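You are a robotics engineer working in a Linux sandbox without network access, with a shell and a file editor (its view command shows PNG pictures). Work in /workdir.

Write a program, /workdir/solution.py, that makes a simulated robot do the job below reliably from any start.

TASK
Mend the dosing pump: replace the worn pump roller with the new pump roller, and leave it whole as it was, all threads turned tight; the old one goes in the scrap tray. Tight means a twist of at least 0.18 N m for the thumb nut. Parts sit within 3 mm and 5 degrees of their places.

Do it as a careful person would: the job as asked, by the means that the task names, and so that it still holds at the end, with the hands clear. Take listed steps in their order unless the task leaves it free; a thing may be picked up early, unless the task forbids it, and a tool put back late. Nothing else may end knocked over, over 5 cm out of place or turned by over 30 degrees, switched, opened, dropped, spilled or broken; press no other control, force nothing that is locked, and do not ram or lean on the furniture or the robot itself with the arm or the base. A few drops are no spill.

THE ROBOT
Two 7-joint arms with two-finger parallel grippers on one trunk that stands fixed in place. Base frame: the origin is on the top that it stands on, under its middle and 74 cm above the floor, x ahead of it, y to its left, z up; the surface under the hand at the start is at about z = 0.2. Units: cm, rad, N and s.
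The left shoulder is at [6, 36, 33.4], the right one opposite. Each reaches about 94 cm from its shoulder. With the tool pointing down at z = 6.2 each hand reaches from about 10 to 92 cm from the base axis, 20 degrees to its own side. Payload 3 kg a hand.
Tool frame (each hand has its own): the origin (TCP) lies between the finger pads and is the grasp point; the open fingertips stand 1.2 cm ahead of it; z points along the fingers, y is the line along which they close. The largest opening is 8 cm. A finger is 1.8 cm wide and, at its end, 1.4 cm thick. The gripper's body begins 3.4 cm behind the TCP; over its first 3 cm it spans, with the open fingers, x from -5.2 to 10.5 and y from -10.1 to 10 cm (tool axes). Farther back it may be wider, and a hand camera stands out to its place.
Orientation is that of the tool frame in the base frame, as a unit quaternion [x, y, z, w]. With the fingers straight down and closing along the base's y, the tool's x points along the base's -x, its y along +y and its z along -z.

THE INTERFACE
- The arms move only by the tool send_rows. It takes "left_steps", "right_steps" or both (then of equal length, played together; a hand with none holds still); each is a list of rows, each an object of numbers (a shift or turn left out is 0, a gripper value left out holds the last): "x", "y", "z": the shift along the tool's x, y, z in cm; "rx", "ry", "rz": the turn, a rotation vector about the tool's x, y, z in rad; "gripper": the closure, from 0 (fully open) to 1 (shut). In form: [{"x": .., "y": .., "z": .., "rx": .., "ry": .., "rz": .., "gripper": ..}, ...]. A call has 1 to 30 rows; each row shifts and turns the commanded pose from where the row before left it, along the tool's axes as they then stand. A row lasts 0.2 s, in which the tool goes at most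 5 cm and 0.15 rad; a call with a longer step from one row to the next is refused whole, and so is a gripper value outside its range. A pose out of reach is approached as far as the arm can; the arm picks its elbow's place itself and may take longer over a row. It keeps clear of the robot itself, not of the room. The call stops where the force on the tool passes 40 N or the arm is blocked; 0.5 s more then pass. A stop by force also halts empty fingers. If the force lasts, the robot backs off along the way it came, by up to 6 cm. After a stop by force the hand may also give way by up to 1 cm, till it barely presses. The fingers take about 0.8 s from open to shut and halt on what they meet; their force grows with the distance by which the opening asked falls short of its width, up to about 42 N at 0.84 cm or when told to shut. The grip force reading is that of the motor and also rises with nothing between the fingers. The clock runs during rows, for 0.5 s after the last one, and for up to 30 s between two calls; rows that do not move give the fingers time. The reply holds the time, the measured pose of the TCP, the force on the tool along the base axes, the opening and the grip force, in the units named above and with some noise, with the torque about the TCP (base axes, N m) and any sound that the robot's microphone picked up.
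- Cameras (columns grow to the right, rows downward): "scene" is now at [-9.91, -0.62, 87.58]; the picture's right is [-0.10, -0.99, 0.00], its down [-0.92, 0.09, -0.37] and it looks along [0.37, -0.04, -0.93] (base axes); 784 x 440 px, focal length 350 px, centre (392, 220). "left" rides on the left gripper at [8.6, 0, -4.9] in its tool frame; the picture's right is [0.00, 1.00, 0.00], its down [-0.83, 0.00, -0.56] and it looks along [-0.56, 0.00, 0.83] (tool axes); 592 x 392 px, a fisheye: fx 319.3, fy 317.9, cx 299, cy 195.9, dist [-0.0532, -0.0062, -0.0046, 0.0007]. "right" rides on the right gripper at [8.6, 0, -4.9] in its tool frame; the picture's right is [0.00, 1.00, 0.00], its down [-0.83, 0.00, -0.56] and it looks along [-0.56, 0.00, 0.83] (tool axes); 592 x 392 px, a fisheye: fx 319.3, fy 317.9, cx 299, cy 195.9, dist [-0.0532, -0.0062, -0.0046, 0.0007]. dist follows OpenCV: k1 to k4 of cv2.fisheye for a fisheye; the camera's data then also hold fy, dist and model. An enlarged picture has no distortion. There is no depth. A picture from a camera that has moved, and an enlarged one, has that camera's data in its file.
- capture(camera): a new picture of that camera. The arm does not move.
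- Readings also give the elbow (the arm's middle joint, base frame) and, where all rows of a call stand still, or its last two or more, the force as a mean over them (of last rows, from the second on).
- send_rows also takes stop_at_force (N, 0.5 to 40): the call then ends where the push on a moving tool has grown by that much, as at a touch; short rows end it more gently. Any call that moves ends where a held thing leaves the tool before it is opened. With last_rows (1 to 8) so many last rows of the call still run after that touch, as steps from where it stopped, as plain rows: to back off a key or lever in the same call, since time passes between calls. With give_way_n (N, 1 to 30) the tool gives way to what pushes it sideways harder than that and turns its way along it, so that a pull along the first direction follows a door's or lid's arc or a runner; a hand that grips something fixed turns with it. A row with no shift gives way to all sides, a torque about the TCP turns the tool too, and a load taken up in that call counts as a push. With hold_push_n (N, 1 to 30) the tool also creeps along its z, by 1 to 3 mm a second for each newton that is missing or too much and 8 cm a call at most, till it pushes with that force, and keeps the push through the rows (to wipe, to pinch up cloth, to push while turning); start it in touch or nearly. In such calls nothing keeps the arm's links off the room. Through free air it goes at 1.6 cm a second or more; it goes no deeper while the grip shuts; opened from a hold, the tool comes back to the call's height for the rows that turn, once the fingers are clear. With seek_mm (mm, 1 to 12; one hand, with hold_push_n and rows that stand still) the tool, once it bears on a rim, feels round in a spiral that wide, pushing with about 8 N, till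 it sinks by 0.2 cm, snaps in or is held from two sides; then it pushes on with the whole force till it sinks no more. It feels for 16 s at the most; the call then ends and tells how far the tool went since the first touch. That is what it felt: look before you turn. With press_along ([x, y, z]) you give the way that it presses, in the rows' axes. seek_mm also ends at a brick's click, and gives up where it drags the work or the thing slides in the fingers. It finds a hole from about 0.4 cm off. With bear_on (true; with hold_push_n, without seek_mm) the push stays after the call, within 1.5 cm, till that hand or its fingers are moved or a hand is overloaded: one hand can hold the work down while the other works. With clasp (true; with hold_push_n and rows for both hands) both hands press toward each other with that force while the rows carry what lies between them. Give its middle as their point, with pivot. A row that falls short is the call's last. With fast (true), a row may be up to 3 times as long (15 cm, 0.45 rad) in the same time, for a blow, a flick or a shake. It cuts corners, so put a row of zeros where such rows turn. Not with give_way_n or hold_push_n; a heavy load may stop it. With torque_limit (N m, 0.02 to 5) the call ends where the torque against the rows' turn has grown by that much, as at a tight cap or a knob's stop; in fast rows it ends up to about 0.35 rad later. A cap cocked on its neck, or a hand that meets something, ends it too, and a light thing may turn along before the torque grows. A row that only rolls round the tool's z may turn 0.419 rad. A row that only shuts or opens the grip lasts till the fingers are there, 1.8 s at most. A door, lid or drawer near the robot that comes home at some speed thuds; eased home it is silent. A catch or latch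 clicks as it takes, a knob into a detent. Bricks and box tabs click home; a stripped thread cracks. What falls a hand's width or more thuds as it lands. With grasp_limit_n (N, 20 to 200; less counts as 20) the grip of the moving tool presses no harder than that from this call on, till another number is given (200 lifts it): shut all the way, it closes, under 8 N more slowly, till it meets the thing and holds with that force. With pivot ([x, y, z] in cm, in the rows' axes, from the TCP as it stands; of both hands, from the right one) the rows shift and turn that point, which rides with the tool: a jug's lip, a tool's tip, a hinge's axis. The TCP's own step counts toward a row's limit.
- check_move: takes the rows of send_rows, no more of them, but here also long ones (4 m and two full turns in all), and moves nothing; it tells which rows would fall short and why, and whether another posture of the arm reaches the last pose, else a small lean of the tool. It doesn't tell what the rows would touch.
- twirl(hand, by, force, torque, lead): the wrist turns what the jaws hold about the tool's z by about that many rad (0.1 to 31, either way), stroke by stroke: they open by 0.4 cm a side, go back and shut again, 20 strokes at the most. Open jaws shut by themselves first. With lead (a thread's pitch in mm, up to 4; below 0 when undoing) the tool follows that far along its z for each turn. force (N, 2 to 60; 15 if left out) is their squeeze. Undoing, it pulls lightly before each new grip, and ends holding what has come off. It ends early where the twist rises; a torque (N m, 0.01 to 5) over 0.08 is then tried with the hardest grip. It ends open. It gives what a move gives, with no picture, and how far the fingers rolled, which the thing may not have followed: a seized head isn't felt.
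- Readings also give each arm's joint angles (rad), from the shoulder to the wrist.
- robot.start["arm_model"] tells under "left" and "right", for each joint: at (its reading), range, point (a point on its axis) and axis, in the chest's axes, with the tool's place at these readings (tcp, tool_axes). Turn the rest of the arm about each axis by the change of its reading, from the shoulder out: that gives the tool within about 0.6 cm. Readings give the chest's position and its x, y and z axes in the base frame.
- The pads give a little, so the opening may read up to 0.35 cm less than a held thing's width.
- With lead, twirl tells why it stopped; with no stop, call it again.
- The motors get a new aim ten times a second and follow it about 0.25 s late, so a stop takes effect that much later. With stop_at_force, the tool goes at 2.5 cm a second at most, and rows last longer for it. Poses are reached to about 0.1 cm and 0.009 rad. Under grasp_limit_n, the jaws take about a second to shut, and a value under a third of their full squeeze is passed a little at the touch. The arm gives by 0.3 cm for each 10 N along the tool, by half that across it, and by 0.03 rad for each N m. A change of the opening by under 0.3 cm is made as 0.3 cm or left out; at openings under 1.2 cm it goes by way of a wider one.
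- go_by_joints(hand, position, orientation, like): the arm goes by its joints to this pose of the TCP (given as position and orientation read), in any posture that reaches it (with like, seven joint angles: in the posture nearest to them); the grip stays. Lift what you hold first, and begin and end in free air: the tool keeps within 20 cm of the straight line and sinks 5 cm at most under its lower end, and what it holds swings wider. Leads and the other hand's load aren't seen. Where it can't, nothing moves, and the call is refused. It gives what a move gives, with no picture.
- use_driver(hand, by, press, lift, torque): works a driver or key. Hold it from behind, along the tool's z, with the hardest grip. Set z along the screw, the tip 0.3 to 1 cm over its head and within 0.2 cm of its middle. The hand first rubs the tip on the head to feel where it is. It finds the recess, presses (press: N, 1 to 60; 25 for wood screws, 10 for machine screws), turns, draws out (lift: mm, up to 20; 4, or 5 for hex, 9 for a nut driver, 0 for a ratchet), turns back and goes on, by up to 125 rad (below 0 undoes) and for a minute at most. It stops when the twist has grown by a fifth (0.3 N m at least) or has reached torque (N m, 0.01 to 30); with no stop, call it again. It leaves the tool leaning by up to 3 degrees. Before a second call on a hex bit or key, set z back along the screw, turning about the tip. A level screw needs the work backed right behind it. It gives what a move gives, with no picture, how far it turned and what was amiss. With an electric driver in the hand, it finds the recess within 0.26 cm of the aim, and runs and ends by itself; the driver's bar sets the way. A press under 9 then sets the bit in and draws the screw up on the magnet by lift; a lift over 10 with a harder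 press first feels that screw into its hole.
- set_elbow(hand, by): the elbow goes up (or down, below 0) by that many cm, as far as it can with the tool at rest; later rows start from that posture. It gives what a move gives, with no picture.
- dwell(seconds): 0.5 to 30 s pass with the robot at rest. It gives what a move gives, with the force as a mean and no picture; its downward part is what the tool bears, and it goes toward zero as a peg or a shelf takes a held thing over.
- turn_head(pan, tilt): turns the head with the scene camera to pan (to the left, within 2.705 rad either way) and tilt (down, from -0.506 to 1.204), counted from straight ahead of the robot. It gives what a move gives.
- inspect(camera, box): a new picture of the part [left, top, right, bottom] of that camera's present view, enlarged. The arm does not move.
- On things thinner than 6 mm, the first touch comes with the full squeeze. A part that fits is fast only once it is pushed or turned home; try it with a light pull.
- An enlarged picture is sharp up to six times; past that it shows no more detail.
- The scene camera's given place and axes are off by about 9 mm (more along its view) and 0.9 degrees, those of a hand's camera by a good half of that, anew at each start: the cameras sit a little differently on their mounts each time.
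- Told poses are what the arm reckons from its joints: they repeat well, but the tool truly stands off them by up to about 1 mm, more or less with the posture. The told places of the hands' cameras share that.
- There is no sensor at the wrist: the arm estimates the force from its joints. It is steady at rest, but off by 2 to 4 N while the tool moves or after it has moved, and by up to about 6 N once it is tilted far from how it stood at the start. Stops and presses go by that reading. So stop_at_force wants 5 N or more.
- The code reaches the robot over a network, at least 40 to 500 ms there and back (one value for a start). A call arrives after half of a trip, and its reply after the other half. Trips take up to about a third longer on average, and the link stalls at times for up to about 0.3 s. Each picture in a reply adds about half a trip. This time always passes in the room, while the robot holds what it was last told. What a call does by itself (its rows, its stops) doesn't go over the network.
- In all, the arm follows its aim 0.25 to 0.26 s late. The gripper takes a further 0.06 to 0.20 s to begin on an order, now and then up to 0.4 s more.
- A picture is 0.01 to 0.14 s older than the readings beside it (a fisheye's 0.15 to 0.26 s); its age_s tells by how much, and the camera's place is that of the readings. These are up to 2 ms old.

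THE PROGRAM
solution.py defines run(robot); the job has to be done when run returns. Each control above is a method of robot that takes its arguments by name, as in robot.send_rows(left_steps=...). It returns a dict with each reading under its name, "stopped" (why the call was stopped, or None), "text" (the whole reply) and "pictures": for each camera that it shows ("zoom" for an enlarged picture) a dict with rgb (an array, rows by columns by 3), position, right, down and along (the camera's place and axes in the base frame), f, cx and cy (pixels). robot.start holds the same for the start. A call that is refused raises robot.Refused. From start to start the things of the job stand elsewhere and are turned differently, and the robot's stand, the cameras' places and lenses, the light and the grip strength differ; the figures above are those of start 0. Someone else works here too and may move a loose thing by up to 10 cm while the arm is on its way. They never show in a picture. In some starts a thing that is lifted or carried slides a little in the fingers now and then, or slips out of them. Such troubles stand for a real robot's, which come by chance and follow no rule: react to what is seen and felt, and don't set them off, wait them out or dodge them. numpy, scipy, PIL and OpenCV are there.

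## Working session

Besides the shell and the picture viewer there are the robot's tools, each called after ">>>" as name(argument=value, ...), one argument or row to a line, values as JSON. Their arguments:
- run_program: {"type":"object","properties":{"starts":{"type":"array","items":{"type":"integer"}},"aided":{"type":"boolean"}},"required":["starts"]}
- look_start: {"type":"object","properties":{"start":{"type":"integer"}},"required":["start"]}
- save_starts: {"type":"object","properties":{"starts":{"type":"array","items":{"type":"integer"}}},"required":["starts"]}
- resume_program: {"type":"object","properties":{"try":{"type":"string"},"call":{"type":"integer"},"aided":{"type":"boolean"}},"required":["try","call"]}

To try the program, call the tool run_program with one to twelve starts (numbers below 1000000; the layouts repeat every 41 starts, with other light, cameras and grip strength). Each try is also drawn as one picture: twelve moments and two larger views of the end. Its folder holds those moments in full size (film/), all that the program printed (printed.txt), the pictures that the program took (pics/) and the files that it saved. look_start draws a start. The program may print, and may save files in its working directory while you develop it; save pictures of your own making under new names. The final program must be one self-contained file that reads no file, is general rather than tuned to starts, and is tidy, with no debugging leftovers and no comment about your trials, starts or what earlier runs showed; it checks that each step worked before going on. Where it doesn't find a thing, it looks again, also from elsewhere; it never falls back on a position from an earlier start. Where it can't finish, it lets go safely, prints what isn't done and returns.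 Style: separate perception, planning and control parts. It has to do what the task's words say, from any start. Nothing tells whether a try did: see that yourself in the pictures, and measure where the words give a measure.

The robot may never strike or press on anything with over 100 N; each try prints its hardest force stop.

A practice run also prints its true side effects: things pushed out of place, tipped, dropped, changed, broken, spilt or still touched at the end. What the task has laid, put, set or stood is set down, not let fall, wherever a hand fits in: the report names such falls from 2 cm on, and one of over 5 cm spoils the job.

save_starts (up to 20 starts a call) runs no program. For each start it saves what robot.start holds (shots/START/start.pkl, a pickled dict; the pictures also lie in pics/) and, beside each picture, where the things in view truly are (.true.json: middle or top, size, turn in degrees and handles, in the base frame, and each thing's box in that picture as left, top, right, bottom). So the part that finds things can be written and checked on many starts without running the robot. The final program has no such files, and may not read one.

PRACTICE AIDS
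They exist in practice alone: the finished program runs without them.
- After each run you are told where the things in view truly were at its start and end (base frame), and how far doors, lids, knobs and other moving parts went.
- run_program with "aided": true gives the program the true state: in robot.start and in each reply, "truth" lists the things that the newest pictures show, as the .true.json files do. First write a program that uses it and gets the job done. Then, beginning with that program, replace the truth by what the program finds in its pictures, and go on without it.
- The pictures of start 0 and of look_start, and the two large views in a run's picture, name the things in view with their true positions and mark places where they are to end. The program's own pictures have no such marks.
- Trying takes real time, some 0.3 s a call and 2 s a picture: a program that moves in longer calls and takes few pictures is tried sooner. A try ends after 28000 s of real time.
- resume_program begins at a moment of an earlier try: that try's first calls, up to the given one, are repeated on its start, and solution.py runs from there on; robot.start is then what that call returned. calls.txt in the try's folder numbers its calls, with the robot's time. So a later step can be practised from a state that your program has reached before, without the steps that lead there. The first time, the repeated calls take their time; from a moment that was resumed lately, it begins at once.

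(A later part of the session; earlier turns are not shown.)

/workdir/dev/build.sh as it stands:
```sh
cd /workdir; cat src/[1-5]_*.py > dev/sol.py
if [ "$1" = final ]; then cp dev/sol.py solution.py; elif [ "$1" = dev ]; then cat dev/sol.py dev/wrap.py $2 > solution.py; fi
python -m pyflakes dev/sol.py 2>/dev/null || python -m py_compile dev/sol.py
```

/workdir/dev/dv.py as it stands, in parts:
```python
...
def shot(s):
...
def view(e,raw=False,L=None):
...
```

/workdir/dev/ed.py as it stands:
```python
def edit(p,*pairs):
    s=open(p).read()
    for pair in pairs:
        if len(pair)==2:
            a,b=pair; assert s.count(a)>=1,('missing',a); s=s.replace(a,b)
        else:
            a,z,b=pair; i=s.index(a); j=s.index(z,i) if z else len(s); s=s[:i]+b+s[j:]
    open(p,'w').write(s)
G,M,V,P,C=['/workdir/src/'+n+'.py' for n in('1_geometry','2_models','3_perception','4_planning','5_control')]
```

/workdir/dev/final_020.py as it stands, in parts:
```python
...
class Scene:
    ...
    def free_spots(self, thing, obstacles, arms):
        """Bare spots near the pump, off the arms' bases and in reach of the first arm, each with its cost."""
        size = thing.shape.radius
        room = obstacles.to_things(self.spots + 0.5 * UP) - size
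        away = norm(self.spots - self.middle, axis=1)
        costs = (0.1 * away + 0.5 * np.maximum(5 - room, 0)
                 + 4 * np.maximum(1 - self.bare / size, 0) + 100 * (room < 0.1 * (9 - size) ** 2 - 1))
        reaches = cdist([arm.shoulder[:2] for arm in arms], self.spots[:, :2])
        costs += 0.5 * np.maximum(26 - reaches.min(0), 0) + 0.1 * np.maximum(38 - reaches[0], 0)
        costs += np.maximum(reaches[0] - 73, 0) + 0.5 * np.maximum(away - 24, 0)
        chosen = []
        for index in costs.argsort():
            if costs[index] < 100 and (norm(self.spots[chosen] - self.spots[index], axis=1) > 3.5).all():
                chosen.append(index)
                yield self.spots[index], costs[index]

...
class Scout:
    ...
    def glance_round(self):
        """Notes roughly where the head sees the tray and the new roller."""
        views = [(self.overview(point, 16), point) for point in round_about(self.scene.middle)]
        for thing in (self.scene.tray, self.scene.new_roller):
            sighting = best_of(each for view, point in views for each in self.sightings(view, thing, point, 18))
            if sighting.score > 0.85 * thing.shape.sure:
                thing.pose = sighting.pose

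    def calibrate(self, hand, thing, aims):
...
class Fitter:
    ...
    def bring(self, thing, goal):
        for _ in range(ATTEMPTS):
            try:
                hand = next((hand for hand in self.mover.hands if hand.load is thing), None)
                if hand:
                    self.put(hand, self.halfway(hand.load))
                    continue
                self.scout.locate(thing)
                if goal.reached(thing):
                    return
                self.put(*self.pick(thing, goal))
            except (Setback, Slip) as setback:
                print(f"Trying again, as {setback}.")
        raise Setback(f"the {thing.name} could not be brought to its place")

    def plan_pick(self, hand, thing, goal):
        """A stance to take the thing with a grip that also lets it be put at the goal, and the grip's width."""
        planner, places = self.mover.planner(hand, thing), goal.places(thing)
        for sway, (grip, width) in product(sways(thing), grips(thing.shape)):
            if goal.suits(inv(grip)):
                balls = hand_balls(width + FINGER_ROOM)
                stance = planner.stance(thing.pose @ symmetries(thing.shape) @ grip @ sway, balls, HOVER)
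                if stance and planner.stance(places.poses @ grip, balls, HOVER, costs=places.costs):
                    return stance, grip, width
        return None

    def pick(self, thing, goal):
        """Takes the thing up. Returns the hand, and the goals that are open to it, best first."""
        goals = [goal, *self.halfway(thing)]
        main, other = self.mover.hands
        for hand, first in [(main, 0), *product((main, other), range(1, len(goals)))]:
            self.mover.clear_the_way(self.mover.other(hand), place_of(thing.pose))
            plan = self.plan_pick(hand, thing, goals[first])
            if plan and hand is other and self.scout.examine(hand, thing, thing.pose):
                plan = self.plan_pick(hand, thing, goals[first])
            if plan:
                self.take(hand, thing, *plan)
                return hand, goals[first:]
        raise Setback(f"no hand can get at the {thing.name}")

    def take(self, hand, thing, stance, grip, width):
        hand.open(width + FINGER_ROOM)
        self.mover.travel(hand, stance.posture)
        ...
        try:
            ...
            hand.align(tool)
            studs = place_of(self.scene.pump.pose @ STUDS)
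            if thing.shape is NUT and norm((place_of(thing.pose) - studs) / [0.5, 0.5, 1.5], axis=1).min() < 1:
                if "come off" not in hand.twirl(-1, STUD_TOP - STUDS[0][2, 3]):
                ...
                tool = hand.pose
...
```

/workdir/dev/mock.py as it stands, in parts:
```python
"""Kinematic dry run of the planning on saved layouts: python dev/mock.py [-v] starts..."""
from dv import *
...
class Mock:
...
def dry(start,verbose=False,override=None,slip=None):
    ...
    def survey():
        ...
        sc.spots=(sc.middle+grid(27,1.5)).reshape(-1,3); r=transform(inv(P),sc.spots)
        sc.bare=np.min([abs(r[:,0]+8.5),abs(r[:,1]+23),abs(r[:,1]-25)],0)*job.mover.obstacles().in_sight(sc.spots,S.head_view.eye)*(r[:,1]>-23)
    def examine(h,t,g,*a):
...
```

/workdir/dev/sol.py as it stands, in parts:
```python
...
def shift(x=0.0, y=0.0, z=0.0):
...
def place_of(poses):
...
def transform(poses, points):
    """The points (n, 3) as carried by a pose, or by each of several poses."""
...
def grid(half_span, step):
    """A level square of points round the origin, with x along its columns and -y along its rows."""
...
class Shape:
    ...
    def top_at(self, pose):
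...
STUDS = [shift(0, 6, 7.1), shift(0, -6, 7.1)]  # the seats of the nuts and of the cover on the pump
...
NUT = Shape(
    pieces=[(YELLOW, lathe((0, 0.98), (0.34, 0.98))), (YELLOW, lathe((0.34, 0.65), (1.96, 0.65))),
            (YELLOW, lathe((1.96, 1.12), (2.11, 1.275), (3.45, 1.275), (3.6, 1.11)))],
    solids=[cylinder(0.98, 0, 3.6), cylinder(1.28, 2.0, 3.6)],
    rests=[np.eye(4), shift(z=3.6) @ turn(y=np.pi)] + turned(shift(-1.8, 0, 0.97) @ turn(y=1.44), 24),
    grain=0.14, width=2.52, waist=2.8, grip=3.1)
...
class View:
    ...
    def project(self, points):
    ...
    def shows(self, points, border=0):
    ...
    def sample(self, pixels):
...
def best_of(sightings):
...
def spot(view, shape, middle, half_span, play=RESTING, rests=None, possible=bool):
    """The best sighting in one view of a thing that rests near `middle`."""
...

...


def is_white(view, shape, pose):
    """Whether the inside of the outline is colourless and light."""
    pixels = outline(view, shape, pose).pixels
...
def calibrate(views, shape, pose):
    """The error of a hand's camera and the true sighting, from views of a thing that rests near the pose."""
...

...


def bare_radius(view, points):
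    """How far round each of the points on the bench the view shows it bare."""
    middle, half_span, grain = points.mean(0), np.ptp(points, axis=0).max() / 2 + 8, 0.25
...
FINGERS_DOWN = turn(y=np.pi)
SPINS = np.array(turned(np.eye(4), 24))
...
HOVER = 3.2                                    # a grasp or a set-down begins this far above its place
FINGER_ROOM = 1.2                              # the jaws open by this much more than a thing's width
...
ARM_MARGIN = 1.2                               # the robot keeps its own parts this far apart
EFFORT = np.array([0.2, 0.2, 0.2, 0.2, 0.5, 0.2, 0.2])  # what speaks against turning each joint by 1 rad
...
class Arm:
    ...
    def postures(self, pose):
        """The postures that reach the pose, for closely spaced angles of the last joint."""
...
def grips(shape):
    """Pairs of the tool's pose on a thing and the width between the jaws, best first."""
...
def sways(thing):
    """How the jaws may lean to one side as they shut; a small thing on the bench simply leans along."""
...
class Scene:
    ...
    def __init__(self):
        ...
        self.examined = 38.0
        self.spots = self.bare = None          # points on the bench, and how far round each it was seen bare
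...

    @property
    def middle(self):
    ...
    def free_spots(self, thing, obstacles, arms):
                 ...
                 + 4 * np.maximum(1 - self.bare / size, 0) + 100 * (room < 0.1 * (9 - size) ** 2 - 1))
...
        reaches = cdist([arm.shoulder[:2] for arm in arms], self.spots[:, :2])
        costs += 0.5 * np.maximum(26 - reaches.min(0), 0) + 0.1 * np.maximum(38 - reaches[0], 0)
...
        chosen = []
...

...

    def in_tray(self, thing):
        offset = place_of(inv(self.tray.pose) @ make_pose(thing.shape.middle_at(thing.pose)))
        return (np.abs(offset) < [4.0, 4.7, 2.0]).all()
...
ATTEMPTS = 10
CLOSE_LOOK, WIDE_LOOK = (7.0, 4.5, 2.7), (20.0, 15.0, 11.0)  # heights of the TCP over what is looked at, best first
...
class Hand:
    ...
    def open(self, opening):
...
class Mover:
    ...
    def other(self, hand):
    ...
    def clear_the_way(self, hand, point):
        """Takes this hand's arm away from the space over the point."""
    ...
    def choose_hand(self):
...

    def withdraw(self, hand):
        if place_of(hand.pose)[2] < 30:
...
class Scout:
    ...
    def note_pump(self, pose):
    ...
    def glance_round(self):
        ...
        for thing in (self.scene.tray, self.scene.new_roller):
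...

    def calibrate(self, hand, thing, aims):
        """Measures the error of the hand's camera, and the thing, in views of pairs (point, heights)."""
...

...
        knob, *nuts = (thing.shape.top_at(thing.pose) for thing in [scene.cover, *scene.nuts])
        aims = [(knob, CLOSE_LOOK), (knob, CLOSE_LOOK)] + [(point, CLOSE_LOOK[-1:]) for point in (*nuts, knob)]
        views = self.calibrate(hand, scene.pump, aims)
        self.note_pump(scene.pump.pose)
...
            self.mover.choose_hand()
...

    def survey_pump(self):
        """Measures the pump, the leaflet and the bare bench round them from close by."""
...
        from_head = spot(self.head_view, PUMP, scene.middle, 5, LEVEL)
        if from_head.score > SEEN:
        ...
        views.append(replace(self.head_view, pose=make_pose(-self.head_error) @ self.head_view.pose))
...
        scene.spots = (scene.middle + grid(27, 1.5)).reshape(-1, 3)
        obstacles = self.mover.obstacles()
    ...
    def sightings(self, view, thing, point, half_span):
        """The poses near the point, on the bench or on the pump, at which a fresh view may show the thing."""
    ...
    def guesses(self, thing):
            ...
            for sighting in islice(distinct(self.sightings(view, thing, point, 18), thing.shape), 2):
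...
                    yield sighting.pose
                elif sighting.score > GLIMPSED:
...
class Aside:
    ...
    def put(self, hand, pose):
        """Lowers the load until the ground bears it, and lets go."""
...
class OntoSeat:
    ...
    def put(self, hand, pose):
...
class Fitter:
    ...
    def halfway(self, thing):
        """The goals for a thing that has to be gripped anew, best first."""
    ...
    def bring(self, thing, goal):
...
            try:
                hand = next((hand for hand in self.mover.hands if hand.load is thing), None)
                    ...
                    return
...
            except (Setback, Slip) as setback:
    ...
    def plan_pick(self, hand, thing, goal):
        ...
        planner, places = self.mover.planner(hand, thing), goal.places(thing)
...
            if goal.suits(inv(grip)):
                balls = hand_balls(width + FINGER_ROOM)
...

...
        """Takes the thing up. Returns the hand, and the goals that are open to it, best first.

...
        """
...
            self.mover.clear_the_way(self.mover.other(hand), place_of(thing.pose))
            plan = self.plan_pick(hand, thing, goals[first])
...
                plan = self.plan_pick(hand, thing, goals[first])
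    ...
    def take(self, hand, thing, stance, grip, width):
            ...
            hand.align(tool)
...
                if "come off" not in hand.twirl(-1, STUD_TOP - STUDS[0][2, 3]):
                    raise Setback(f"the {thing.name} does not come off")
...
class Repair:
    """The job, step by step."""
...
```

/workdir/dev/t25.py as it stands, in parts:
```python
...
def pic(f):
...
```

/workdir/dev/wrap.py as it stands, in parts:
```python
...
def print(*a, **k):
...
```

View /workdir/dev/a.png

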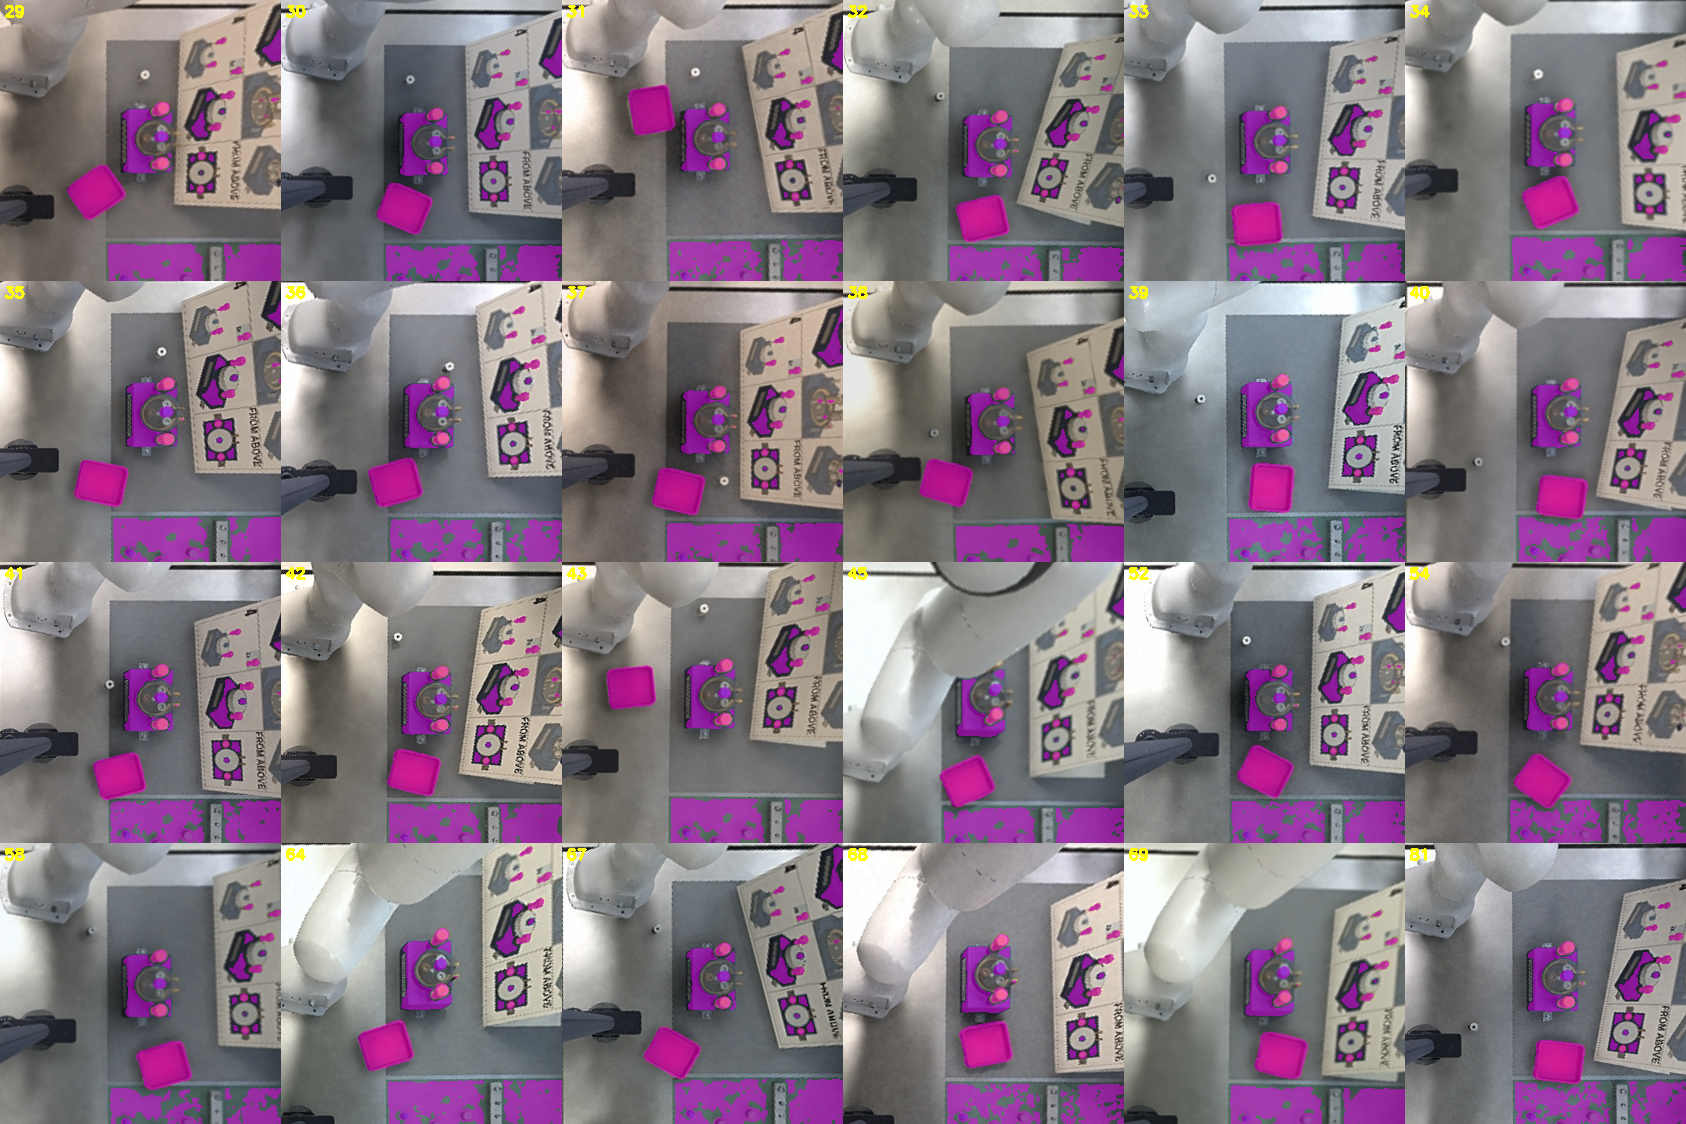

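```bash
cd /workdir && cat src/[1-5]_*.py | md5sum && cat > dev/patch21.py <<'E'
import sys; sys.path.insert(0,'dev')
from ed import *
edit(V,
('''def is_white(view, shape, pose):
''','''def is_promising(sighting, shape, near):
    """Whether a sighting from afar is clear, and close enough to where the thing is expected."""
    return sighting.score > 0.85 * shape.sure and norm(place_of(sighting.pose) - near) < 30


def is_white(view, shape, pose):
'''),
('''def bare_radius(view, points):
''','''def coloured_points(view, middle, half_span):
    """The points of a level square at which the view shows something other than the grey of the bench."""
    points = middle + grid(half_span, 0.5)
    rgb = view.sample(view.project(points)) + 20
    shares = rgb / rgb.sum(-1, keepdims=True)
    coloured = norm((shares - np.median(shares, (0, 1))) * [1, 2, 1], axis=-1) > 0.06
    return points[cv2.medianBlur(np.uint8(coloured & view.shows(points)), 3) > 0]


def bare_radius(view, points):
'''))
edit(P,
('''ARM_MARGIN = 1.2 ''','''EASY_REACH = 73.0                              # further from its shoulder, an arm that points down is nearly stretched
ARM_MARGIN = 1.2 '''),
('''seen bare

    @property''','''seen bare
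        self.clutter = np.zeros((0, 3))        # points on the bench at which something coloured was seen

    @property'''),
('''        reaches = cdist([arm''','''        costs += 2 * np.maximum(size + 1 - cdist(self.spots, self.clutter).min(1, initial=np.inf), 0)
        reaches = cdist([arm'''),
('reaches[0] - 73, 0)','reaches[0] - EASY_REACH, 0)'),
('''    def in_tray(self, thing):
''','''    def screwed_on(self, thing):
        offsets = place_of(thing.pose) - place_of(self.pump.pose @ STUDS)
        return thing.shape is NUT and norm(offsets / [0.5, 0.5, 1.5], axis=1).min() < 1

    def in_tray(self, thing):
'''))
edit(C,
('''        """Puts first the hand that reaches both nuts''','''    def withdraw(self''',
'''        """Puts first the hand that reaches both nuts with the least strain and stretch."""
        def strain(arm, stud):
            poses = stud @ shift(z=NUT.grip + HOVER) @ SPINS[::2] @ FINGERS_DOWN
            return (arm.strain(np.concatenate([arm.postures(pose) for pose in poses])).min(initial=np.inf)
                    + max(norm((place_of(stud) - arm.shoulder)[:2]) - EASY_REACH, 0))
        self.hands.sort(key=lambda hand: max(strain(hand.arm, stud) for stud in self.scene.pump.pose @ STUDS))

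'''),
('''            sighting = best_of(each for view, point in views for each in self.sightings(view, thing, point, 18))
            if sighting.score > 0.85 * thing.shape.sure:
                thing.pose = sighting.pose
''','''            sightings = (each for view, point in views for each in self.sightings(view, thing, point, 18))
            thing.pose = best_of(each for each in sightings if is_promising(each, thing.shape, self.scene.middle)).pose
'''),
('''                if sighting.score > 0.85 * thing.shape.sure:
                    yield''','''                if is_promising(sighting, thing.shape, near):
                    yield'''),
('''    def survey_pump(self):
''','''        from_head = spot(''','''    def measure_pump(self):
        """Measures the pump with the hand that, by this measure, suits it best; returns that hand's views."""
        scene, (hand, other) = self.scene, self.mover.hands
        knob, *nuts = (thing.shape.top_at(thing.pose) for thing in [scene.cover, *scene.nuts])
        aims = [(knob, CLOSE_LOOK), (knob, CLOSE_LOOK)] + [(point, CLOSE_LOOK[-1:]) for point in (*nuts, knob)]
        views = self.calibrate(hand, scene.pump, aims)
        self.note_pump(scene.pump.pose)
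        if other.mount is None:
            self.mover.choose_hand()
        return views if self.mover.hands[0] is hand else self.measure_pump()

    def survey_pump(self):
        """Measures the pump, the leaflet and the bare bench round them from close by."""
        scene, views = self.scene, self.measure_pump()
'''),
('''        scene.spots = (scene.middle + grid(27''','''        scene.clutter = coloured_points(views[-1], scene.middle, 35)
        scene.spots = (scene.middle + grid(27'''),
('''        for _ in range(ATTEMPTS):
''','''        for attempt in range(ATTEMPTS):
'''),
('''self.put(*self.pick(thing, goal))''','''self.put(*self.pick(thing, goal, either_hand=attempt > 2))'''),
('''        for sway, (grip, width) in product(sways(thing), grips(thing.shape)):
''','''        choice = grips(thing.shape)[:1] if self.scene.screwed_on(thing) else grips(thing.shape)
        for sway, (grip, width) in product(sways(thing), choice):
'''),
('''    def pick(self, thing, goal):
''','''            self.mover.clear_the_way(self.mover.other(hand), place_of(thing.pose))''',
'''    def pick(self, thing, goal, either_hand):
        """Takes the thing up. Returns the hand, and the goals that are open to it, best first.

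        Unless `either_hand` may take it to the goal, the second hand only passes it on to the first.
        """
        goals, hands = [goal, *self.halfway(thing)], self.mover.hands
        direct = product(hands if either_hand else hands[:1], [0])
        for hand, first in [*direct, *product(hands, range(1, len(goals)))]:
'''),
('if plan and hand is other and','if plan and hand is hands[1] and'),
('''            studs = place_of(self.scene.pump.pose @ STUDS)
''','''                if "come off"''','''            if self.scene.screwed_on(thing):
'''))
E
cp -r src dev/src_020 && python3 dev/patch21.py && sh dev/build.sh && diff dev/final_020.py dev/sol.py; awk 'length>120' dev/sol.py
```

```text
9d71a240dc977ce97f3ee9cba770834d  -
476a477,481
> def is_promising(sighting, shape, near):
>     """Whether a sighting from afar is clear, and close enough to where the thing is expected."""
>     return sighting.score > 0.85 * shape.sure and norm(place_of(sighting.pose) - near) < 30
> 
> 
527a533,541
> def coloured_points(view, middle, half_span):
>     """The points of a level square at which the view shows something other than the grey of the bench."""
>     points = middle + grid(half_span, 0.5)
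>     rgb = view.sample(view.project(points)) + 20
>     shares = rgb / rgb.sum(-1, keepdims=True)
>     coloured = norm((shares - np.median(shares, (0, 1))) * [1, 2, 1], axis=-1) > 0.06
>     return points[cv2.medianBlur(np.uint8(coloured & view.shows(points)), 3) > 0]
> 
> 
545a560
> EASY_REACH = 73.0                              # further from its shoulder, an arm that points down is nearly stretched
979a995
>         self.clutter = np.zeros((0, 3))        # points on the bench at which something coloured was seen
998a1015
>         costs += 2 * np.maximum(size + 1 - cdist(self.spots, self.clutter).min(1, initial=np.inf), 0)
1001c1018
<         costs += np.maximum(reaches[0] - 73, 0) + 0.5 * np.maximum(away - 24, 0)
---
>         costs += np.maximum(reaches[0] - EASY_REACH, 0) + 0.5 * np.maximum(away - 24, 0)
1011a1029,1032
>     def screwed_on(self, thing):
>         offsets = place_of(thing.pose) - place_of(self.pump.pose @ STUDS)
>         return thing.shape is NUT and norm(offsets / [0.5, 0.5, 1.5], axis=1).min() < 1
> 
1252,1258c1273,1278
<         """Puts first the hand that reaches both nuts with the least strain."""
<         def strain(hand):
<             over = shift(z=NUT.grip + HOVER) @ SPINS[::2] @ FINGERS_DOWN
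<             poses = [self.scene.pump.pose @ stud @ over for stud in STUDS]
<             return max(hand.arm.strain(np.concatenate([hand.arm.postures(pose) for pose in each])).min(initial=np.inf)
<                        for each in poses)
<         self.hands.sort(key=strain)
---
>         """Puts first the hand that reaches both nuts with the least strain and stretch."""
>         def strain(arm, stud):
>             poses = stud @ shift(z=NUT.grip + HOVER) @ SPINS[::2] @ FINGERS_DOWN
>             return (arm.strain(np.concatenate([arm.postures(pose) for pose in poses])).min(initial=np.inf)
>                     + max(norm((place_of(stud) - arm.shoulder)[:2]) - EASY_REACH, 0))
>         self.hands.sort(key=lambda hand: max(strain(hand.arm, stud) for stud in self.scene.pump.pose @ STUDS))
1340,1342c1360,1361
<             sighting = best_of(each for view, point in views for each in self.sightings(view, thing, point, 18))
<             if sighting.score > 0.85 * thing.shape.sure:
<                 thing.pose = sighting.pose
---
>             sightings = (each for view, point in views for each in self.sightings(view, thing, point, 18))
>             thing.pose = best_of(each for each in sightings if is_promising(each, thing.shape, self.scene.middle)).pose
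1355,1357c1374,1376
<     def survey_pump(self):
<         """Measures the pump, the leaflet and the bare bench round them from close by."""
<         scene, hand = self.scene, self.mover.hands[0]
---
>     def measure_pump(self):
>         """Measures the pump with the hand that, by this measure, suits it best; returns that hand's views."""
>         scene, (hand, other) = self.scene, self.mover.hands
1361a1381,1387
>         if other.mount is None:
>             self.mover.choose_hand()
>         return views if self.mover.hands[0] is hand else self.measure_pump()
> 
>     def survey_pump(self):
>         """Measures the pump, the leaflet and the bare bench round them from close by."""
>         scene, views = self.scene, self.measure_pump()
1366a1393
>         scene.clutter = coloured_points(views[-1], scene.middle, 35)
1434c1461
<                 if sighting.score > 0.85 * thing.shape.sure:
---
>                 if is_promising(sighting, thing.shape, near):
1634c1661
<         for _ in range(ATTEMPTS):
---
>         for attempt in range(ATTEMPTS):
1643c1670
<                 self.put(*self.pick(thing, goal))
---
>                 self.put(*self.pick(thing, goal, either_hand=attempt > 2))
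1651c1678,1679
<         for sway, (grip, width) in product(sways(thing), grips(thing.shape)):
---
>         choice = grips(thing.shape)[:1] if self.scene.screwed_on(thing) else grips(thing.shape)
>         for sway, (grip, width) in product(sways(thing), choice):
1659,1663c1687,1694
<     def pick(self, thing, goal):
<         """Takes the thing up. Returns the hand, and the goals that are open to it, best first."""
<         goals = [goal, *self.halfway(thing)]
<         main, other = self.mover.hands
<         for hand, first in [(main, 0), *product((main, other), range(1, len(goals)))]:
---
>     def pick(self, thing, goal, either_hand):
>         """Takes the thing up. Returns the hand, and the goals that are open to it, best first.
> 
>         Unless `either_hand` may take it to the goal, the second hand only passes it on to the first.
>         """
>         goals, hands = [goal, *self.halfway(thing)], self.mover.hands
>         direct = product(hands if either_hand else hands[:1], [0])
>         for hand, first in [*direct, *product(hands, range(1, len(goals)))]:
1666c1697
<             if plan and hand is other and self.scout.examine(hand, thing, thing.pose):
---
>             if plan and hand is hands[1] and self.scout.examine(hand, thing, thing.pose):
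1680,1681c1711
<             studs = place_of(self.scene.pump.pose @ STUDS)
<             if thing.shape is NUT and norm((place_of(thing.pose) - studs) / [0.5, 0.5, 1.5], axis=1).min() < 1:
---
>             if self.scene.screwed_on(thing):
```

```bash
cd /workdir && python3 - <<'E'
import sys; sys.path.insert(0,'dev')
from ed import *
s=open('dev/mock.py').read()
if 'sc.clutter' not in s:
    edit('dev/mock.py',("        sc.bare=np.min(","        g=grid(35,1).reshape(-1,3); sc.clutter=transform(P,g[(g[:,0]>-8.6)&(g[:,1]<-24.9)])\n        sc.bare=np.min("),
     ("*(r[:,1]>-23)",""))
E
cat > dev/t26.py <<'E'
from mock import *
from t25 import pic
d,T=shot(69); job=Repair(Mock(d))
for y in (20.5,25.5,28,29,30,31,32,34,35.5):
    job.scout.note_pump(shift(31,y,.2)); job.mover.choose_hand(); print(y,job.mover.hands[0].side,end='; ')
print()
for r in ('019_start37','016_start29','020_start45','020_start69','019_start39'):
    s=int(r.split('start')[1]); c=shot(s%41)[1]('pump cover')[0]; mid=np.array([*c['centre'][:2],.2])
    p=coloured_points(pic(sorted(glob.glob(f'runs/{r}/pics/*scene.png'))[-1]),mid,35)-mid
    print(r,len(p),'on green mat',((p[:,1]<-24)&(p[:,0]>-10)).sum(),'on steel',p[p[:,0]<-19][:5])
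E
export OMP_NUM_THREADS=1 OPENBLAS_NUM_THREADS=1; python dev/t26.py
(seq 0 40 | xargs -P 2 -n 1 python dev/mock.py -v > dev/mock21.txt 2>&1; echo finished >> dev/mock21.txt) &
sleep 540; cut -c1-330 dev/mock21.txt
```

```text
20.5 right; 25.5 right; 28 right; 29 right; 30 left; 31 left; 32 left; 34 left; 35.5 left; 
019_start37 3014 on green mat 1607 on steel [[-35.  -14.5   0. ]
 [-34.5 -14.5   0. ]
 [-33.5 -14.5   0. ]
 [-35.  -15.    0. ]
 [-34.5 -15.    0. ]]
016_start29 2824 on green mat 1477 on steel []
020_start45 2662 on green mat 1509 on steel []
020_start69 2762 on green mat 1507 on steel []
019_start39 3208 on green mat 1732 on steel []
   twirl [ 0.71  0.61  0.47  1.91 -0.41  0.72 -0.15] -2.5
   twirl [ 0.25  0.45  0.77  2.3  -0.58  0.59 -0.1 ] -2.5
1 right cpu 25 swings 17   first th>Aside[19  8]  second t>Aside[32 32]  cover>Aside[14 16]  worn rol>IntoTr[29 -2]  new roll>OntoSe[29 16]  cover>OntoSe[31 16]  first th>OntoSt[31 22]  second t>OntoSt[31 10]
   twirl [ 1.17  0.4   0.03  2.18 -0.02  0.56 -0.35] -2.3
   twirl [ 1.07  0.17  0.04  2.56 -0.02  0.41 -0.45] -2.2
0 right cpu 28 swings 60   first th>Aside[30 28]  second t>Aside[11  9]  cover>Aside[32 -6]  worn rol>IntoTr[20 -8]  new roll>OntoSe[24 10]  cover>OntoSe[26 10]  first th>OntoSt[26 16]  second t>OntoSt[26  4]
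   twirl [ 0.63  0.64  0.56  1.9  -0.49  0.74 -0.1 ] -2.5
   twirl [ 0.25  0.45  0.77  2.3  -0.58  0.59 -0.1 ] -2.5
2 right cpu 25 swings 19   first th>Aside[36 -1]  second t>Aside[19  6]  cover>Aside[37 30]  worn rol>IntoTr[12 18]  new roll>OntoSe[29 16]  cover>OntoSe[31 16]  first th>OntoSt[31 22]  second t>OntoSt[31 10]
   twirl [ 0.5   0.55  0.63  2.08 -0.52  0.67 -0.1 ] -2.5
   twirl [ 0.47  0.26  0.5   2.47 -0.29  0.46 -0.35] -2.3
3 right cpu 24 swings 16   first th>Aside[31 28]  second t>Aside[19  6]  cover>Aside[40 27]  worn rol>IntoTr[ 33 -10]  new roll>OntoSe[29 10]  cover>OntoSe[31 10]  first th>OntoSt[31 16]  second t>OntoSt[31  4]
   twirl [ 0.3   0.34 -1.03  2.56 -2.5  -0.49 -2.85] -3.9
   twirl [ 0.98  0.32 -1.33  2.72 -2.39 -0.46 -2.6 ] -3.7
4 left cpu 29 swings 132   first th>Aside[38 32]  second t>Aside[31 64]  cover>Aside[ 6 62]  worn rol>IntoTr[28 26]  new roll>OntoSe[29 46]  cover>OntoSe[31 46]  first th>OntoSt[31 52]  second t>OntoSt[31 40]
   twirl [ 0.37  0.15 -0.45  2.62  0.18  0.39  0.55] -3.2
   twirl [-0.27  0.34  0.02  2.28 -0.01  0.52 -2.6 ] -0.3
5 right cpu 27 swings 45   first th>Aside[ 47 -57]  second t>Aside[ 55 -61]  cover>Aside[ 44 -28]  worn rol>IntoTr[ 32 -45]  new roll>OntoSe[ 52 -46]  cover>OntoSe[ 53 -45]  first th>OntoSt[ 49 -41]  second t>OntoSt[ 58 -49]
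   twirl [ 0.63  0.64  0.56  1.9  -0.49  0.74 -0.1 ] -2.5
   twirl [ 0.25  0.45  0.77  2.3  -0.58  0.58 -0.1 ] -2.5
6 right cpu 25 swings 18   first th>Aside[19  8]  second t>Aside[38 29]  cover>Aside[10 10]  worn rol>IntoTr[28 -4]  new roll>OntoSe[29 16]  cover>OntoSe[31 16]  first th>OntoSt[31 22]  second t>OntoSt[31 10]
   twirl [ 1.17  0.4   0.03  2.18 -0.02  0.56 -0.35] -2.3
   twirl [ 1.07  0.17  0.04  2.56 -0.02  0.41 -0.45] -2.2
7 right cpu 29 swings 69   first th>Aside[30 27]  second t>Aside[12  2]  cover>Aside[10 10]  worn rol>IntoTr[20 -9]  new roll>OntoSe[24 10]  cover>OntoSe[26 10]  first th>OntoSt[26 16]  second t>OntoSt[26  4]
   twirl [ 0.23  0.71  0.98  2.12 -0.87  0.79  0.2 ] -2.8
   twirl [ 0.17  0.29  0.87  2.54 -0.51  0.47 -0.1 ] -2.5
8 right cpu 29 swings 75   first th>Aside[32 28]  second t>Aside[12  2]  cover>Aside[10 10]  worn rol>IntoTr[21 -6]  new roll>OntoSe[24 10]  cover>OntoSe[26 10]  first th>OntoSt[26 16]  second t>OntoSt[26  4]
   twirl [-0.05  1.25  1.35  2.   -1.35  1.24  0.3 ] -2.9
   twirl [-0.43  1.21  1.42  2.36 -1.41  1.21  0.3 ] -2.9
9 right cpu 26 swings 29   first th>Aside[31 28]  second t>Aside[19  2]  cover>Aside[14 12]  worn rol>IntoTr[ 31 -12]  new roll>OntoSe[29 10]  cover>OntoSe[31 10]  first th>OntoSt[31 16]  second t>OntoSt[31  4]
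   twirl [ 1.17  0.4   0.03  2.18 -0.02  0.56 -0.35] -2.3
   twirl [ 1.07  0.17  0.04  2.56 -0.02  0.41 -0.45] -2.2
10 right cpu 24 swings 58   first th>Aside[35 30]  second t>Aside[14  2]  cover>Aside[28 27]  worn rol>IntoTr[22 -8]  new roll>OntoSe[24 10]  cover>OntoSe[26 10]  first th>OntoSt[26 16]  second t>OntoSt[26  4]
   twirl [ 1.44  0.37 -0.14  2.23  0.1   0.54 -0.35] -2.3
   twirl [ 1.19  0.13  0.03  2.62 -0.01  0.38 -0.35] -2.3
11 right cpu 33 swings 113 small baseline new roller 0.34  first th>Aside[26 27]  second t>Aside[ 6 12]  cover>Aside[  8 -10]  worn rol>IntoTr[21 -7]small baseline new roller 0.34  [right slant -20 cost 7.8]  new roll>Aside[ 32 -12]  new roll>OntoSe[19 10]  cover>OntoSe[21 10]  first th>OntoSt[21 16]  second t>OntoSt[21  4]
   twirl [ 0.71  0.61  0.47  1.91 -0.41  0.72 -0.15] -2.5
   twirl [ 0.25  0.45  0.77  2.3  -0.58  0.59 -0.1 ] -2.5
12 right cpu 24 swings 23   first th>Aside[19  8]  second t>Aside[38 29]  cover>Aside[10 10]  worn rol>IntoTr[29 -1]  new roll>OntoSe[29 16]  cover>OntoSe[31 16]  first th>OntoSt[31 22]  second t>OntoSt[31 10]
   twirl [ 1.28  0.4  -0.07  2.18  0.05  0.56 -0.4 ] -2.2
   twirl [ 1.56  0.19 -0.42  2.56  0.19  0.42 -0.6 ] -2.0
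13 right cpu 28 swings 77   first th>Aside[29 27]  second t>Aside[10  9]  cover>Aside[12  2]  worn rol>IntoTr[ 26 -10]  [right slant -11 cost 6.8]  new roll>OntoSe[24 10]  cover>OntoSe[26 10]  first th>OntoSt[26 16]  second t>OntoSt[26  4]
   twirl [ 0.48  0.72  0.74  1.88 -0.66  0.8   0.  ] -2.6
   twirl [ 0.11  0.53  0.92  2.29 -0.73  0.65  0.  ] -2.6
14 right cpu 23 swings 17   first th>Aside[19  8]  second t>Aside[38 29]  cover>Aside[14 16]  worn rol>IntoTr[35 -7]  new roll>OntoSe[29 16]  cover>OntoSe[31 16]  first th>OntoSt[31 22]  second t>OntoSt[31 10]
   twirl [ 1.05  0.67  0.15  1.71 -0.14  0.77 -0.3 ] -2.3
   twirl [ 0.99  0.41  0.12  2.17 -0.09  0.57 -0.4 ] -2.2
15 right cpu 23 swings 22   first th>Aside[19 12]  second t>Aside[25  6]  cover>Aside[12  7]  worn rol>IntoTr[37  3]  new roll>OntoSe[29 20]  cover>OntoSe[31 20]  first th>OntoSt[31 26]  second t>OntoSt[31 14]
   twirl [ 0.78  0.44  0.41  2.17 -0.31  0.59 -0.15] -2.5
   twirl [ 0.6   0.2   0.47  2.56 -0.22  0.42 -0.3 ] -2.3
16 right cpu 24 swings 63   first th>Aside[10  9]  second t>Aside[26 27]  cover>Aside[36 -6]  worn rol>IntoTr[24 -8]  new roll>OntoSe[24 10]  cover>OntoSe[26 10]  first th>OntoSt[26 16]  second t>OntoSt[26  4]
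   twirl [ 1.11  0.4   0.09  2.18 -0.07  0.56 -3.2 ] -0.3
   twirl [ 1.56  0.19 -0.42  2.56  0.19  0.42 -0.6 ] -2.0
17 right cpu 31 swings 60 small baseline new roller 0.34  first th>Aside[32 30]  second t>Aside[10  9]  cover>Aside[12  2]  worn rol>IntoTr[31 -9]small baseline new roller 0.34  [right slant -27 cost 8.3]  new roll>Aside[16 -9]  new roll>OntoSe[24 10]  cover>OntoSe[26 10]  first th>OntoSt[26 16]  second t>OntoSt[26  4]
   twirl [-0.02  1.22  1.35  2.07 -1.35  1.22  0.4 ] -3.0
   twirl [-0.38  1.11  1.41  2.44 -1.37  1.12  0.4 ] -3.0
18 right cpu 25 swings 48   first th>Aside[29 27]  second t>Aside[30 -6]  cover>Aside[ 5 12]  worn rol>IntoTr[16 -2]  new roll>OntoSe[24 10]  cover>OntoSe[26 10]  first th>OntoSt[26 16]  second t>OntoSt[26  4]
   twirl [ 0.97  0.41  0.23  2.18 -0.17  0.57 -0.25] -2.4
   twirl [ 0.6   0.2   0.47  2.56 -0.22  0.42 -0.3 ] -2.3
19 right cpu 22 swings 65   first th>Aside[28 27]  second t>Aside[12  2]  cover>Aside[10 10]  worn rol>IntoTr[23 -7]  new roll>OntoSe[24 10]  cover>OntoSe[26 10]  first th>OntoSt[26 16]  second t>OntoSt[26  4]
   twirl [ 1.28  0.4  -0.07  2.18  0.05  0.56 -0.4 ] -2.2
   twirl [ 1.07  0.17  0.03  2.56 -0.02  0.41 -0.45] -2.2
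20 right cpu 20 swings 39   first th>Aside[32 28]  second t>Aside[ 8 10]  cover>Aside[35 -6]  worn rol>IntoTr[15 -2]  new roll>OntoSe[24 10]  cover>OntoSe[26 10]  first th>OntoSt[26 16]  second t>OntoSt[26  4]
   twirl [ 1.51  0.48 -0.38  2.09  0.3   0.62 -0.65] -2.0
   twirl [ 1.    0.22  0.01  2.48 -0.01  0.44 -0.55] -2.1
22 right cpu 20 swings 43   first th>Aside[31 28]  second t>Aside[19  6]  cover>Aside[13 14]  worn rol>IntoTr[ 23 -10]  new roll>OntoSe[29 10]  cover>OntoSe[31 10]  first th>OntoSt[31 16]  second t>OntoSt[31  4]
   twirl [ 1.28  0.4  -0.07  2.18  0.05  0.56 -0.4 ] -2.2
   twirl [ 1.56  0.19 -0.42  2.56  0.19  0.42 -0.6 ] -2.0
21 right cpu 22 swings 52   first th>Aside[29 27]  second t>Aside[10  9]  cover>Aside[34 -6]  worn rol>IntoTr[17 -7]  new roll>OntoSe[24 10]  cover>OntoSe[26 10]  first th>OntoSt[26 16]  second t>OntoSt[26  4]
   twirl [ 1.07  0.41  0.13  2.18 -0.1   0.56 -0.3 ] -2.3
   twirl [ 0.6   0.2   0.47  2.56 -0.22  0.42 -0.3 ] -2.3
24 right cpu 22 swings 76   first th>Aside[14  3]  second t>Aside[28 27]  cover>Aside[10 10]  worn rol>IntoTr[25 -8]  new roll>OntoSe[24 10]  cover>OntoSe[26 10]  first th>OntoSt[26 16]  second t>OntoSt[26  4]
   twirl [ 0.87  0.31 -1.29  2.7  -2.42 -0.46 -2.65] -3.7
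   twirl [ 1.34  0.32 -1.29  2.69 -2.4  -0.47  0.95] -0.3
23 left cpu 24 swings 129   first th>Aside[34 19]  second t>Aside[43 16]  cover>Aside[32 58]  worn rol>IntoTr[22 19]  new roll>OntoSe[29 36]  cover>OntoSe[31 36]  first th>OntoSt[31 42]  second t>OntoSt[31 30]
   twirl [ 0.08  0.91  1.12  2.02 -1.05  0.95  0.2 ] -2.8
   twirl [-0.43  1.21  1.42  2.36 -1.41  1.21  0.3 ] -2.9
25 right cpu 22 swings 22   first th>Aside[38 26]  second t>Aside[19  2]  cover>Aside[14 12]  worn rol>IntoTr[ 31 -10]  new roll>OntoSe[29 10]  cover>OntoSe[31 10]  first th>OntoSt[31 16]  second t>OntoSt[31  4]
   twirl [ 1.27  0.4  -0.07  2.18  0.05  0.56 -0.4 ] -2.2
   twirl [ 1.07  0.17  0.04  2.56 -0.02  0.41 -0.45] -2.2
26 right cpu 22 swings 64 small baseline new roller 0.34  first th>Aside[29 27]  second t>Aside[10  9]  cover>Aside[34 -6]  worn rol>IntoTr[17 -8]small baseline new roller 0.34  [right slant -11 cost 7.8]  new roll>OntoSe[24 10]  cover>OntoSe[26 10]  first th>OntoSt[26 16]  second t>OntoSt[26  4]
   twirl [ 0.88  0.31 -1.29  2.7  -2.41 -0.46 -2.65] -3.7
   twirl [-1.79 -0.32  1.84  2.7  -2.39 -0.47 -2.2 ] -3.3
27 left cpu 26 swings 119   first th>Aside[43 20]  second t>Aside[20 14]  cover>Aside[36 58]  worn rol>IntoTr[32 20]  new roll>OntoSe[29 36]  cover>OntoSe[31 36]  first th>OntoSt[31 42]  second t>OntoSt[31 30]
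   twirl [ 0.89  0.32 -1.31  2.71 -2.39 -0.47  0.2 ] -0.9
   twirl [ 1.34  0.32 -1.29  2.7  -2.4  -0.47  0.95] -0.3
28 left cpu 26 swings 140   first th>Aside[20 14]  second t>Aside[36 52]  cover>Aside[42 58]  worn rol>IntoTr[35 18]  new roll>OntoSe[29 36]  cover>OntoSe[31 36]  first th>OntoSt[31 42]  second t>OntoSt[31 30]
   twirl [ 0.63  0.64  0.56  1.9  -0.49  0.74 -0.1 ] -2.5
   twirl [ 0.34  0.42  0.69  2.31 -0.51  0.56 -0.15] -2.5
29 right cpu 21 swings 15   first th>Aside[31 -4]  second t>Aside[13 14]  cover>Aside[19 20]  worn rol>IntoTr[19  3]  new roll>OntoSe[29 16]  cover>OntoSe[31 16]  first th>OntoSt[31 22]  second t>OntoSt[31 10]
   twirl [ 0.11  0.88  1.14  2.1  -1.06  0.93  0.3 ] -2.9
   twirl [-0.38  1.11  1.41  2.44 -1.37  1.12  0.4 ] -3.0
30 right cpu 23 swings 43   first th>Aside[30 28]  second t>Aside[10  9]  cover>Aside[12 16]  worn rol>IntoTr[22 -5]  new roll>OntoSe[24 10]  cover>OntoSe[26 10]  first th>OntoSt[26 16]  second t>OntoSt[26  4]
   twirl [ 1.17  0.4   0.03  2.18 -0.02  0.56 -0.35] -2.3
   twirl [ 1.07  0.17  0.04  2.56 -0.02  0.41 -0.45] -2.2
31 right cpu 22 swings 35   first th>Aside[30 32]  second t>Aside[14  2]  cover>Aside[34 -6]  worn rol>IntoTr[14 18]  new roll>OntoSe[24 10]  cover>OntoSe[26 10]  first th>OntoSt[26 16]  second t>OntoSt[26  4]
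   twirl [ 1.27  0.4  -0.07  2.18  0.05  0.56 -0.4 ] -2.2
   twirl [ 1.07  0.17  0.04  2.56 -0.02  0.41 -0.45] -2.2
32 right cpu 22 swings 44   first th>Aside[32 28]  second t>Aside[14  2]  cover>Aside[12 14]  worn rol>IntoTr[26 -7]  [right slant -11 cost 5.8]  new roll>OntoSe[24 10]  cover>OntoSe[26 10]  first th>OntoSt[26 16]  second t>OntoSt[26  4]
   twirl [ 0.01  1.04  1.22  2.01 -1.18  1.06  0.25] -2.9
   twirl [-0.37  0.95  1.33  2.37 -1.25  0.99  0.25] -2.9
33 right cpu 22 swings 24   first th>Aside[31 28]  second t>Aside[14 10]  cover>Aside[40 27]  worn rol>IntoTr[29 -9]  new roll>OntoSe[29 10]  cover>OntoSe[31 10]  first th>OntoSt[31 16]  second t>OntoSt[31  4]
   twirl [ 0.42  0.59  0.71  2.07 -0.6   0.69 -0.05] -2.6
   twirl [ 0.36  0.28  0.61  2.47 -0.36  0.47 -0.3 ] -2.3
34 right cpu 20 swings 13   first th>Aside[38 26]  second t>Aside[19  2]  cover>Aside[14 12]  worn rol>IntoTr[32 -6]  new roll>OntoSe[29 10]  cover>OntoSe[31 10]  first th>OntoSt[31 16]  second t>OntoSt[31  4]
   twirl [ 0.65  0.61  0.6   1.97 -0.52  0.72  0.  ] -2.6
   twirl [ 0.2   0.45  0.9   2.37 -0.67  0.58  0.05] -2.7
36 right cpu 21 swings 28   first th>Aside[10 10]  second t>Aside[28 34]  cover>Aside[34 -1]  worn rol>IntoTr[19  0]  new roll>OntoSe[24 16]  cover>OntoSe[26 16]  first th>OntoSt[26 22]  second t>OntoSt[26 10]
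   twirl [ 1.51  0.48 -0.38  2.1   0.3   0.62 -0.65] -2.0
   twirl [ 1.14  0.22 -0.12  2.48  0.06  0.44 -0.6 ] -2.0
35 right cpu 23 swings 57   first th>Aside[19 15]  second t>Aside[34 -6]  cover>Aside[16  8]  worn rol>IntoTr[20 -6]  new roll>OntoSe[29 10]  cover>OntoSe[31 10]  first th>OntoSt[31 16]  second t>OntoSt[31  4]
   twirl [ 0.97  0.41  0.23  2.18 -0.17  0.57 -0.25] -2.4
   twirl [ 1.08  0.17  0.03  2.56 -0.02  0.41 -0.45] -2.2
37 right cpu 22 swings 59   first th>Aside[30 27]  second t>Aside[10  9]  cover>Aside[12 16]  worn rol>IntoTr[20 -6]  new roll>OntoSe[24 10]  cover>OntoSe[26 10]  first th>OntoSt[26 16]  second t>OntoSt[26  4]
   twirl [ 0.45  0.55  0.75  2.14 -0.62  0.67  0.05] -2.7
   twirl [ 0.25  0.26  0.79  2.54 -0.43  0.45 -0.15] -2.5
38 right cpu 24 swings 64   first th>Aside[30 27]  second t>Aside[30 -6]  cover>Aside[ 8 15]  worn rol>IntoTr[16 -4]  new roll>OntoSe[24 10]  cover>OntoSe[26 10]  first th>OntoSt[26 16]  second t>OntoSt[26  4]
   twirl [ 1.14  0.67  0.06  1.71 -0.05  0.76 -0.35] -2.3
   twirl [ 1.09  0.41  0.02  2.17 -0.02  0.56 -0.45] -2.2
39 right cpu 22 swings 25   first th>Aside[19 13]  second t>Aside[19  4]  cover>Aside[10 10]  worn rol>IntoTr[33  3]  [right slant -11 cost 9.5]  new roll>OntoSe[29 20]  cover>OntoSe[31 20]  first th>OntoSt[31 26]  second t>OntoSt[31 14]
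   twirl [ 0.41  0.77  0.82  1.87 -0.75  0.84  0.05] -2.7
   twirl [ 0.52  0.37  0.52  2.32 -0.36  0.53 -0.25] -2.4
40 right cpu 21 swings 21   first th>Aside[38 29]  second t>Aside[19  8]  cover>Aside[14 16]  worn rol>IntoTr[33 -4]  new roll>OntoSe[29 16]  cover>OntoSe[31 16]  first th>OntoSt[31 22]  second t>OntoSt[31 10]
finished
```

```bash
cd /workdir && sh dev/build.sh final && md5sum solution.py && cp solution.py dev/final_021.py
```

```text
d2f0a89b3c40c14a362e0d03827f837b  solution.py
```

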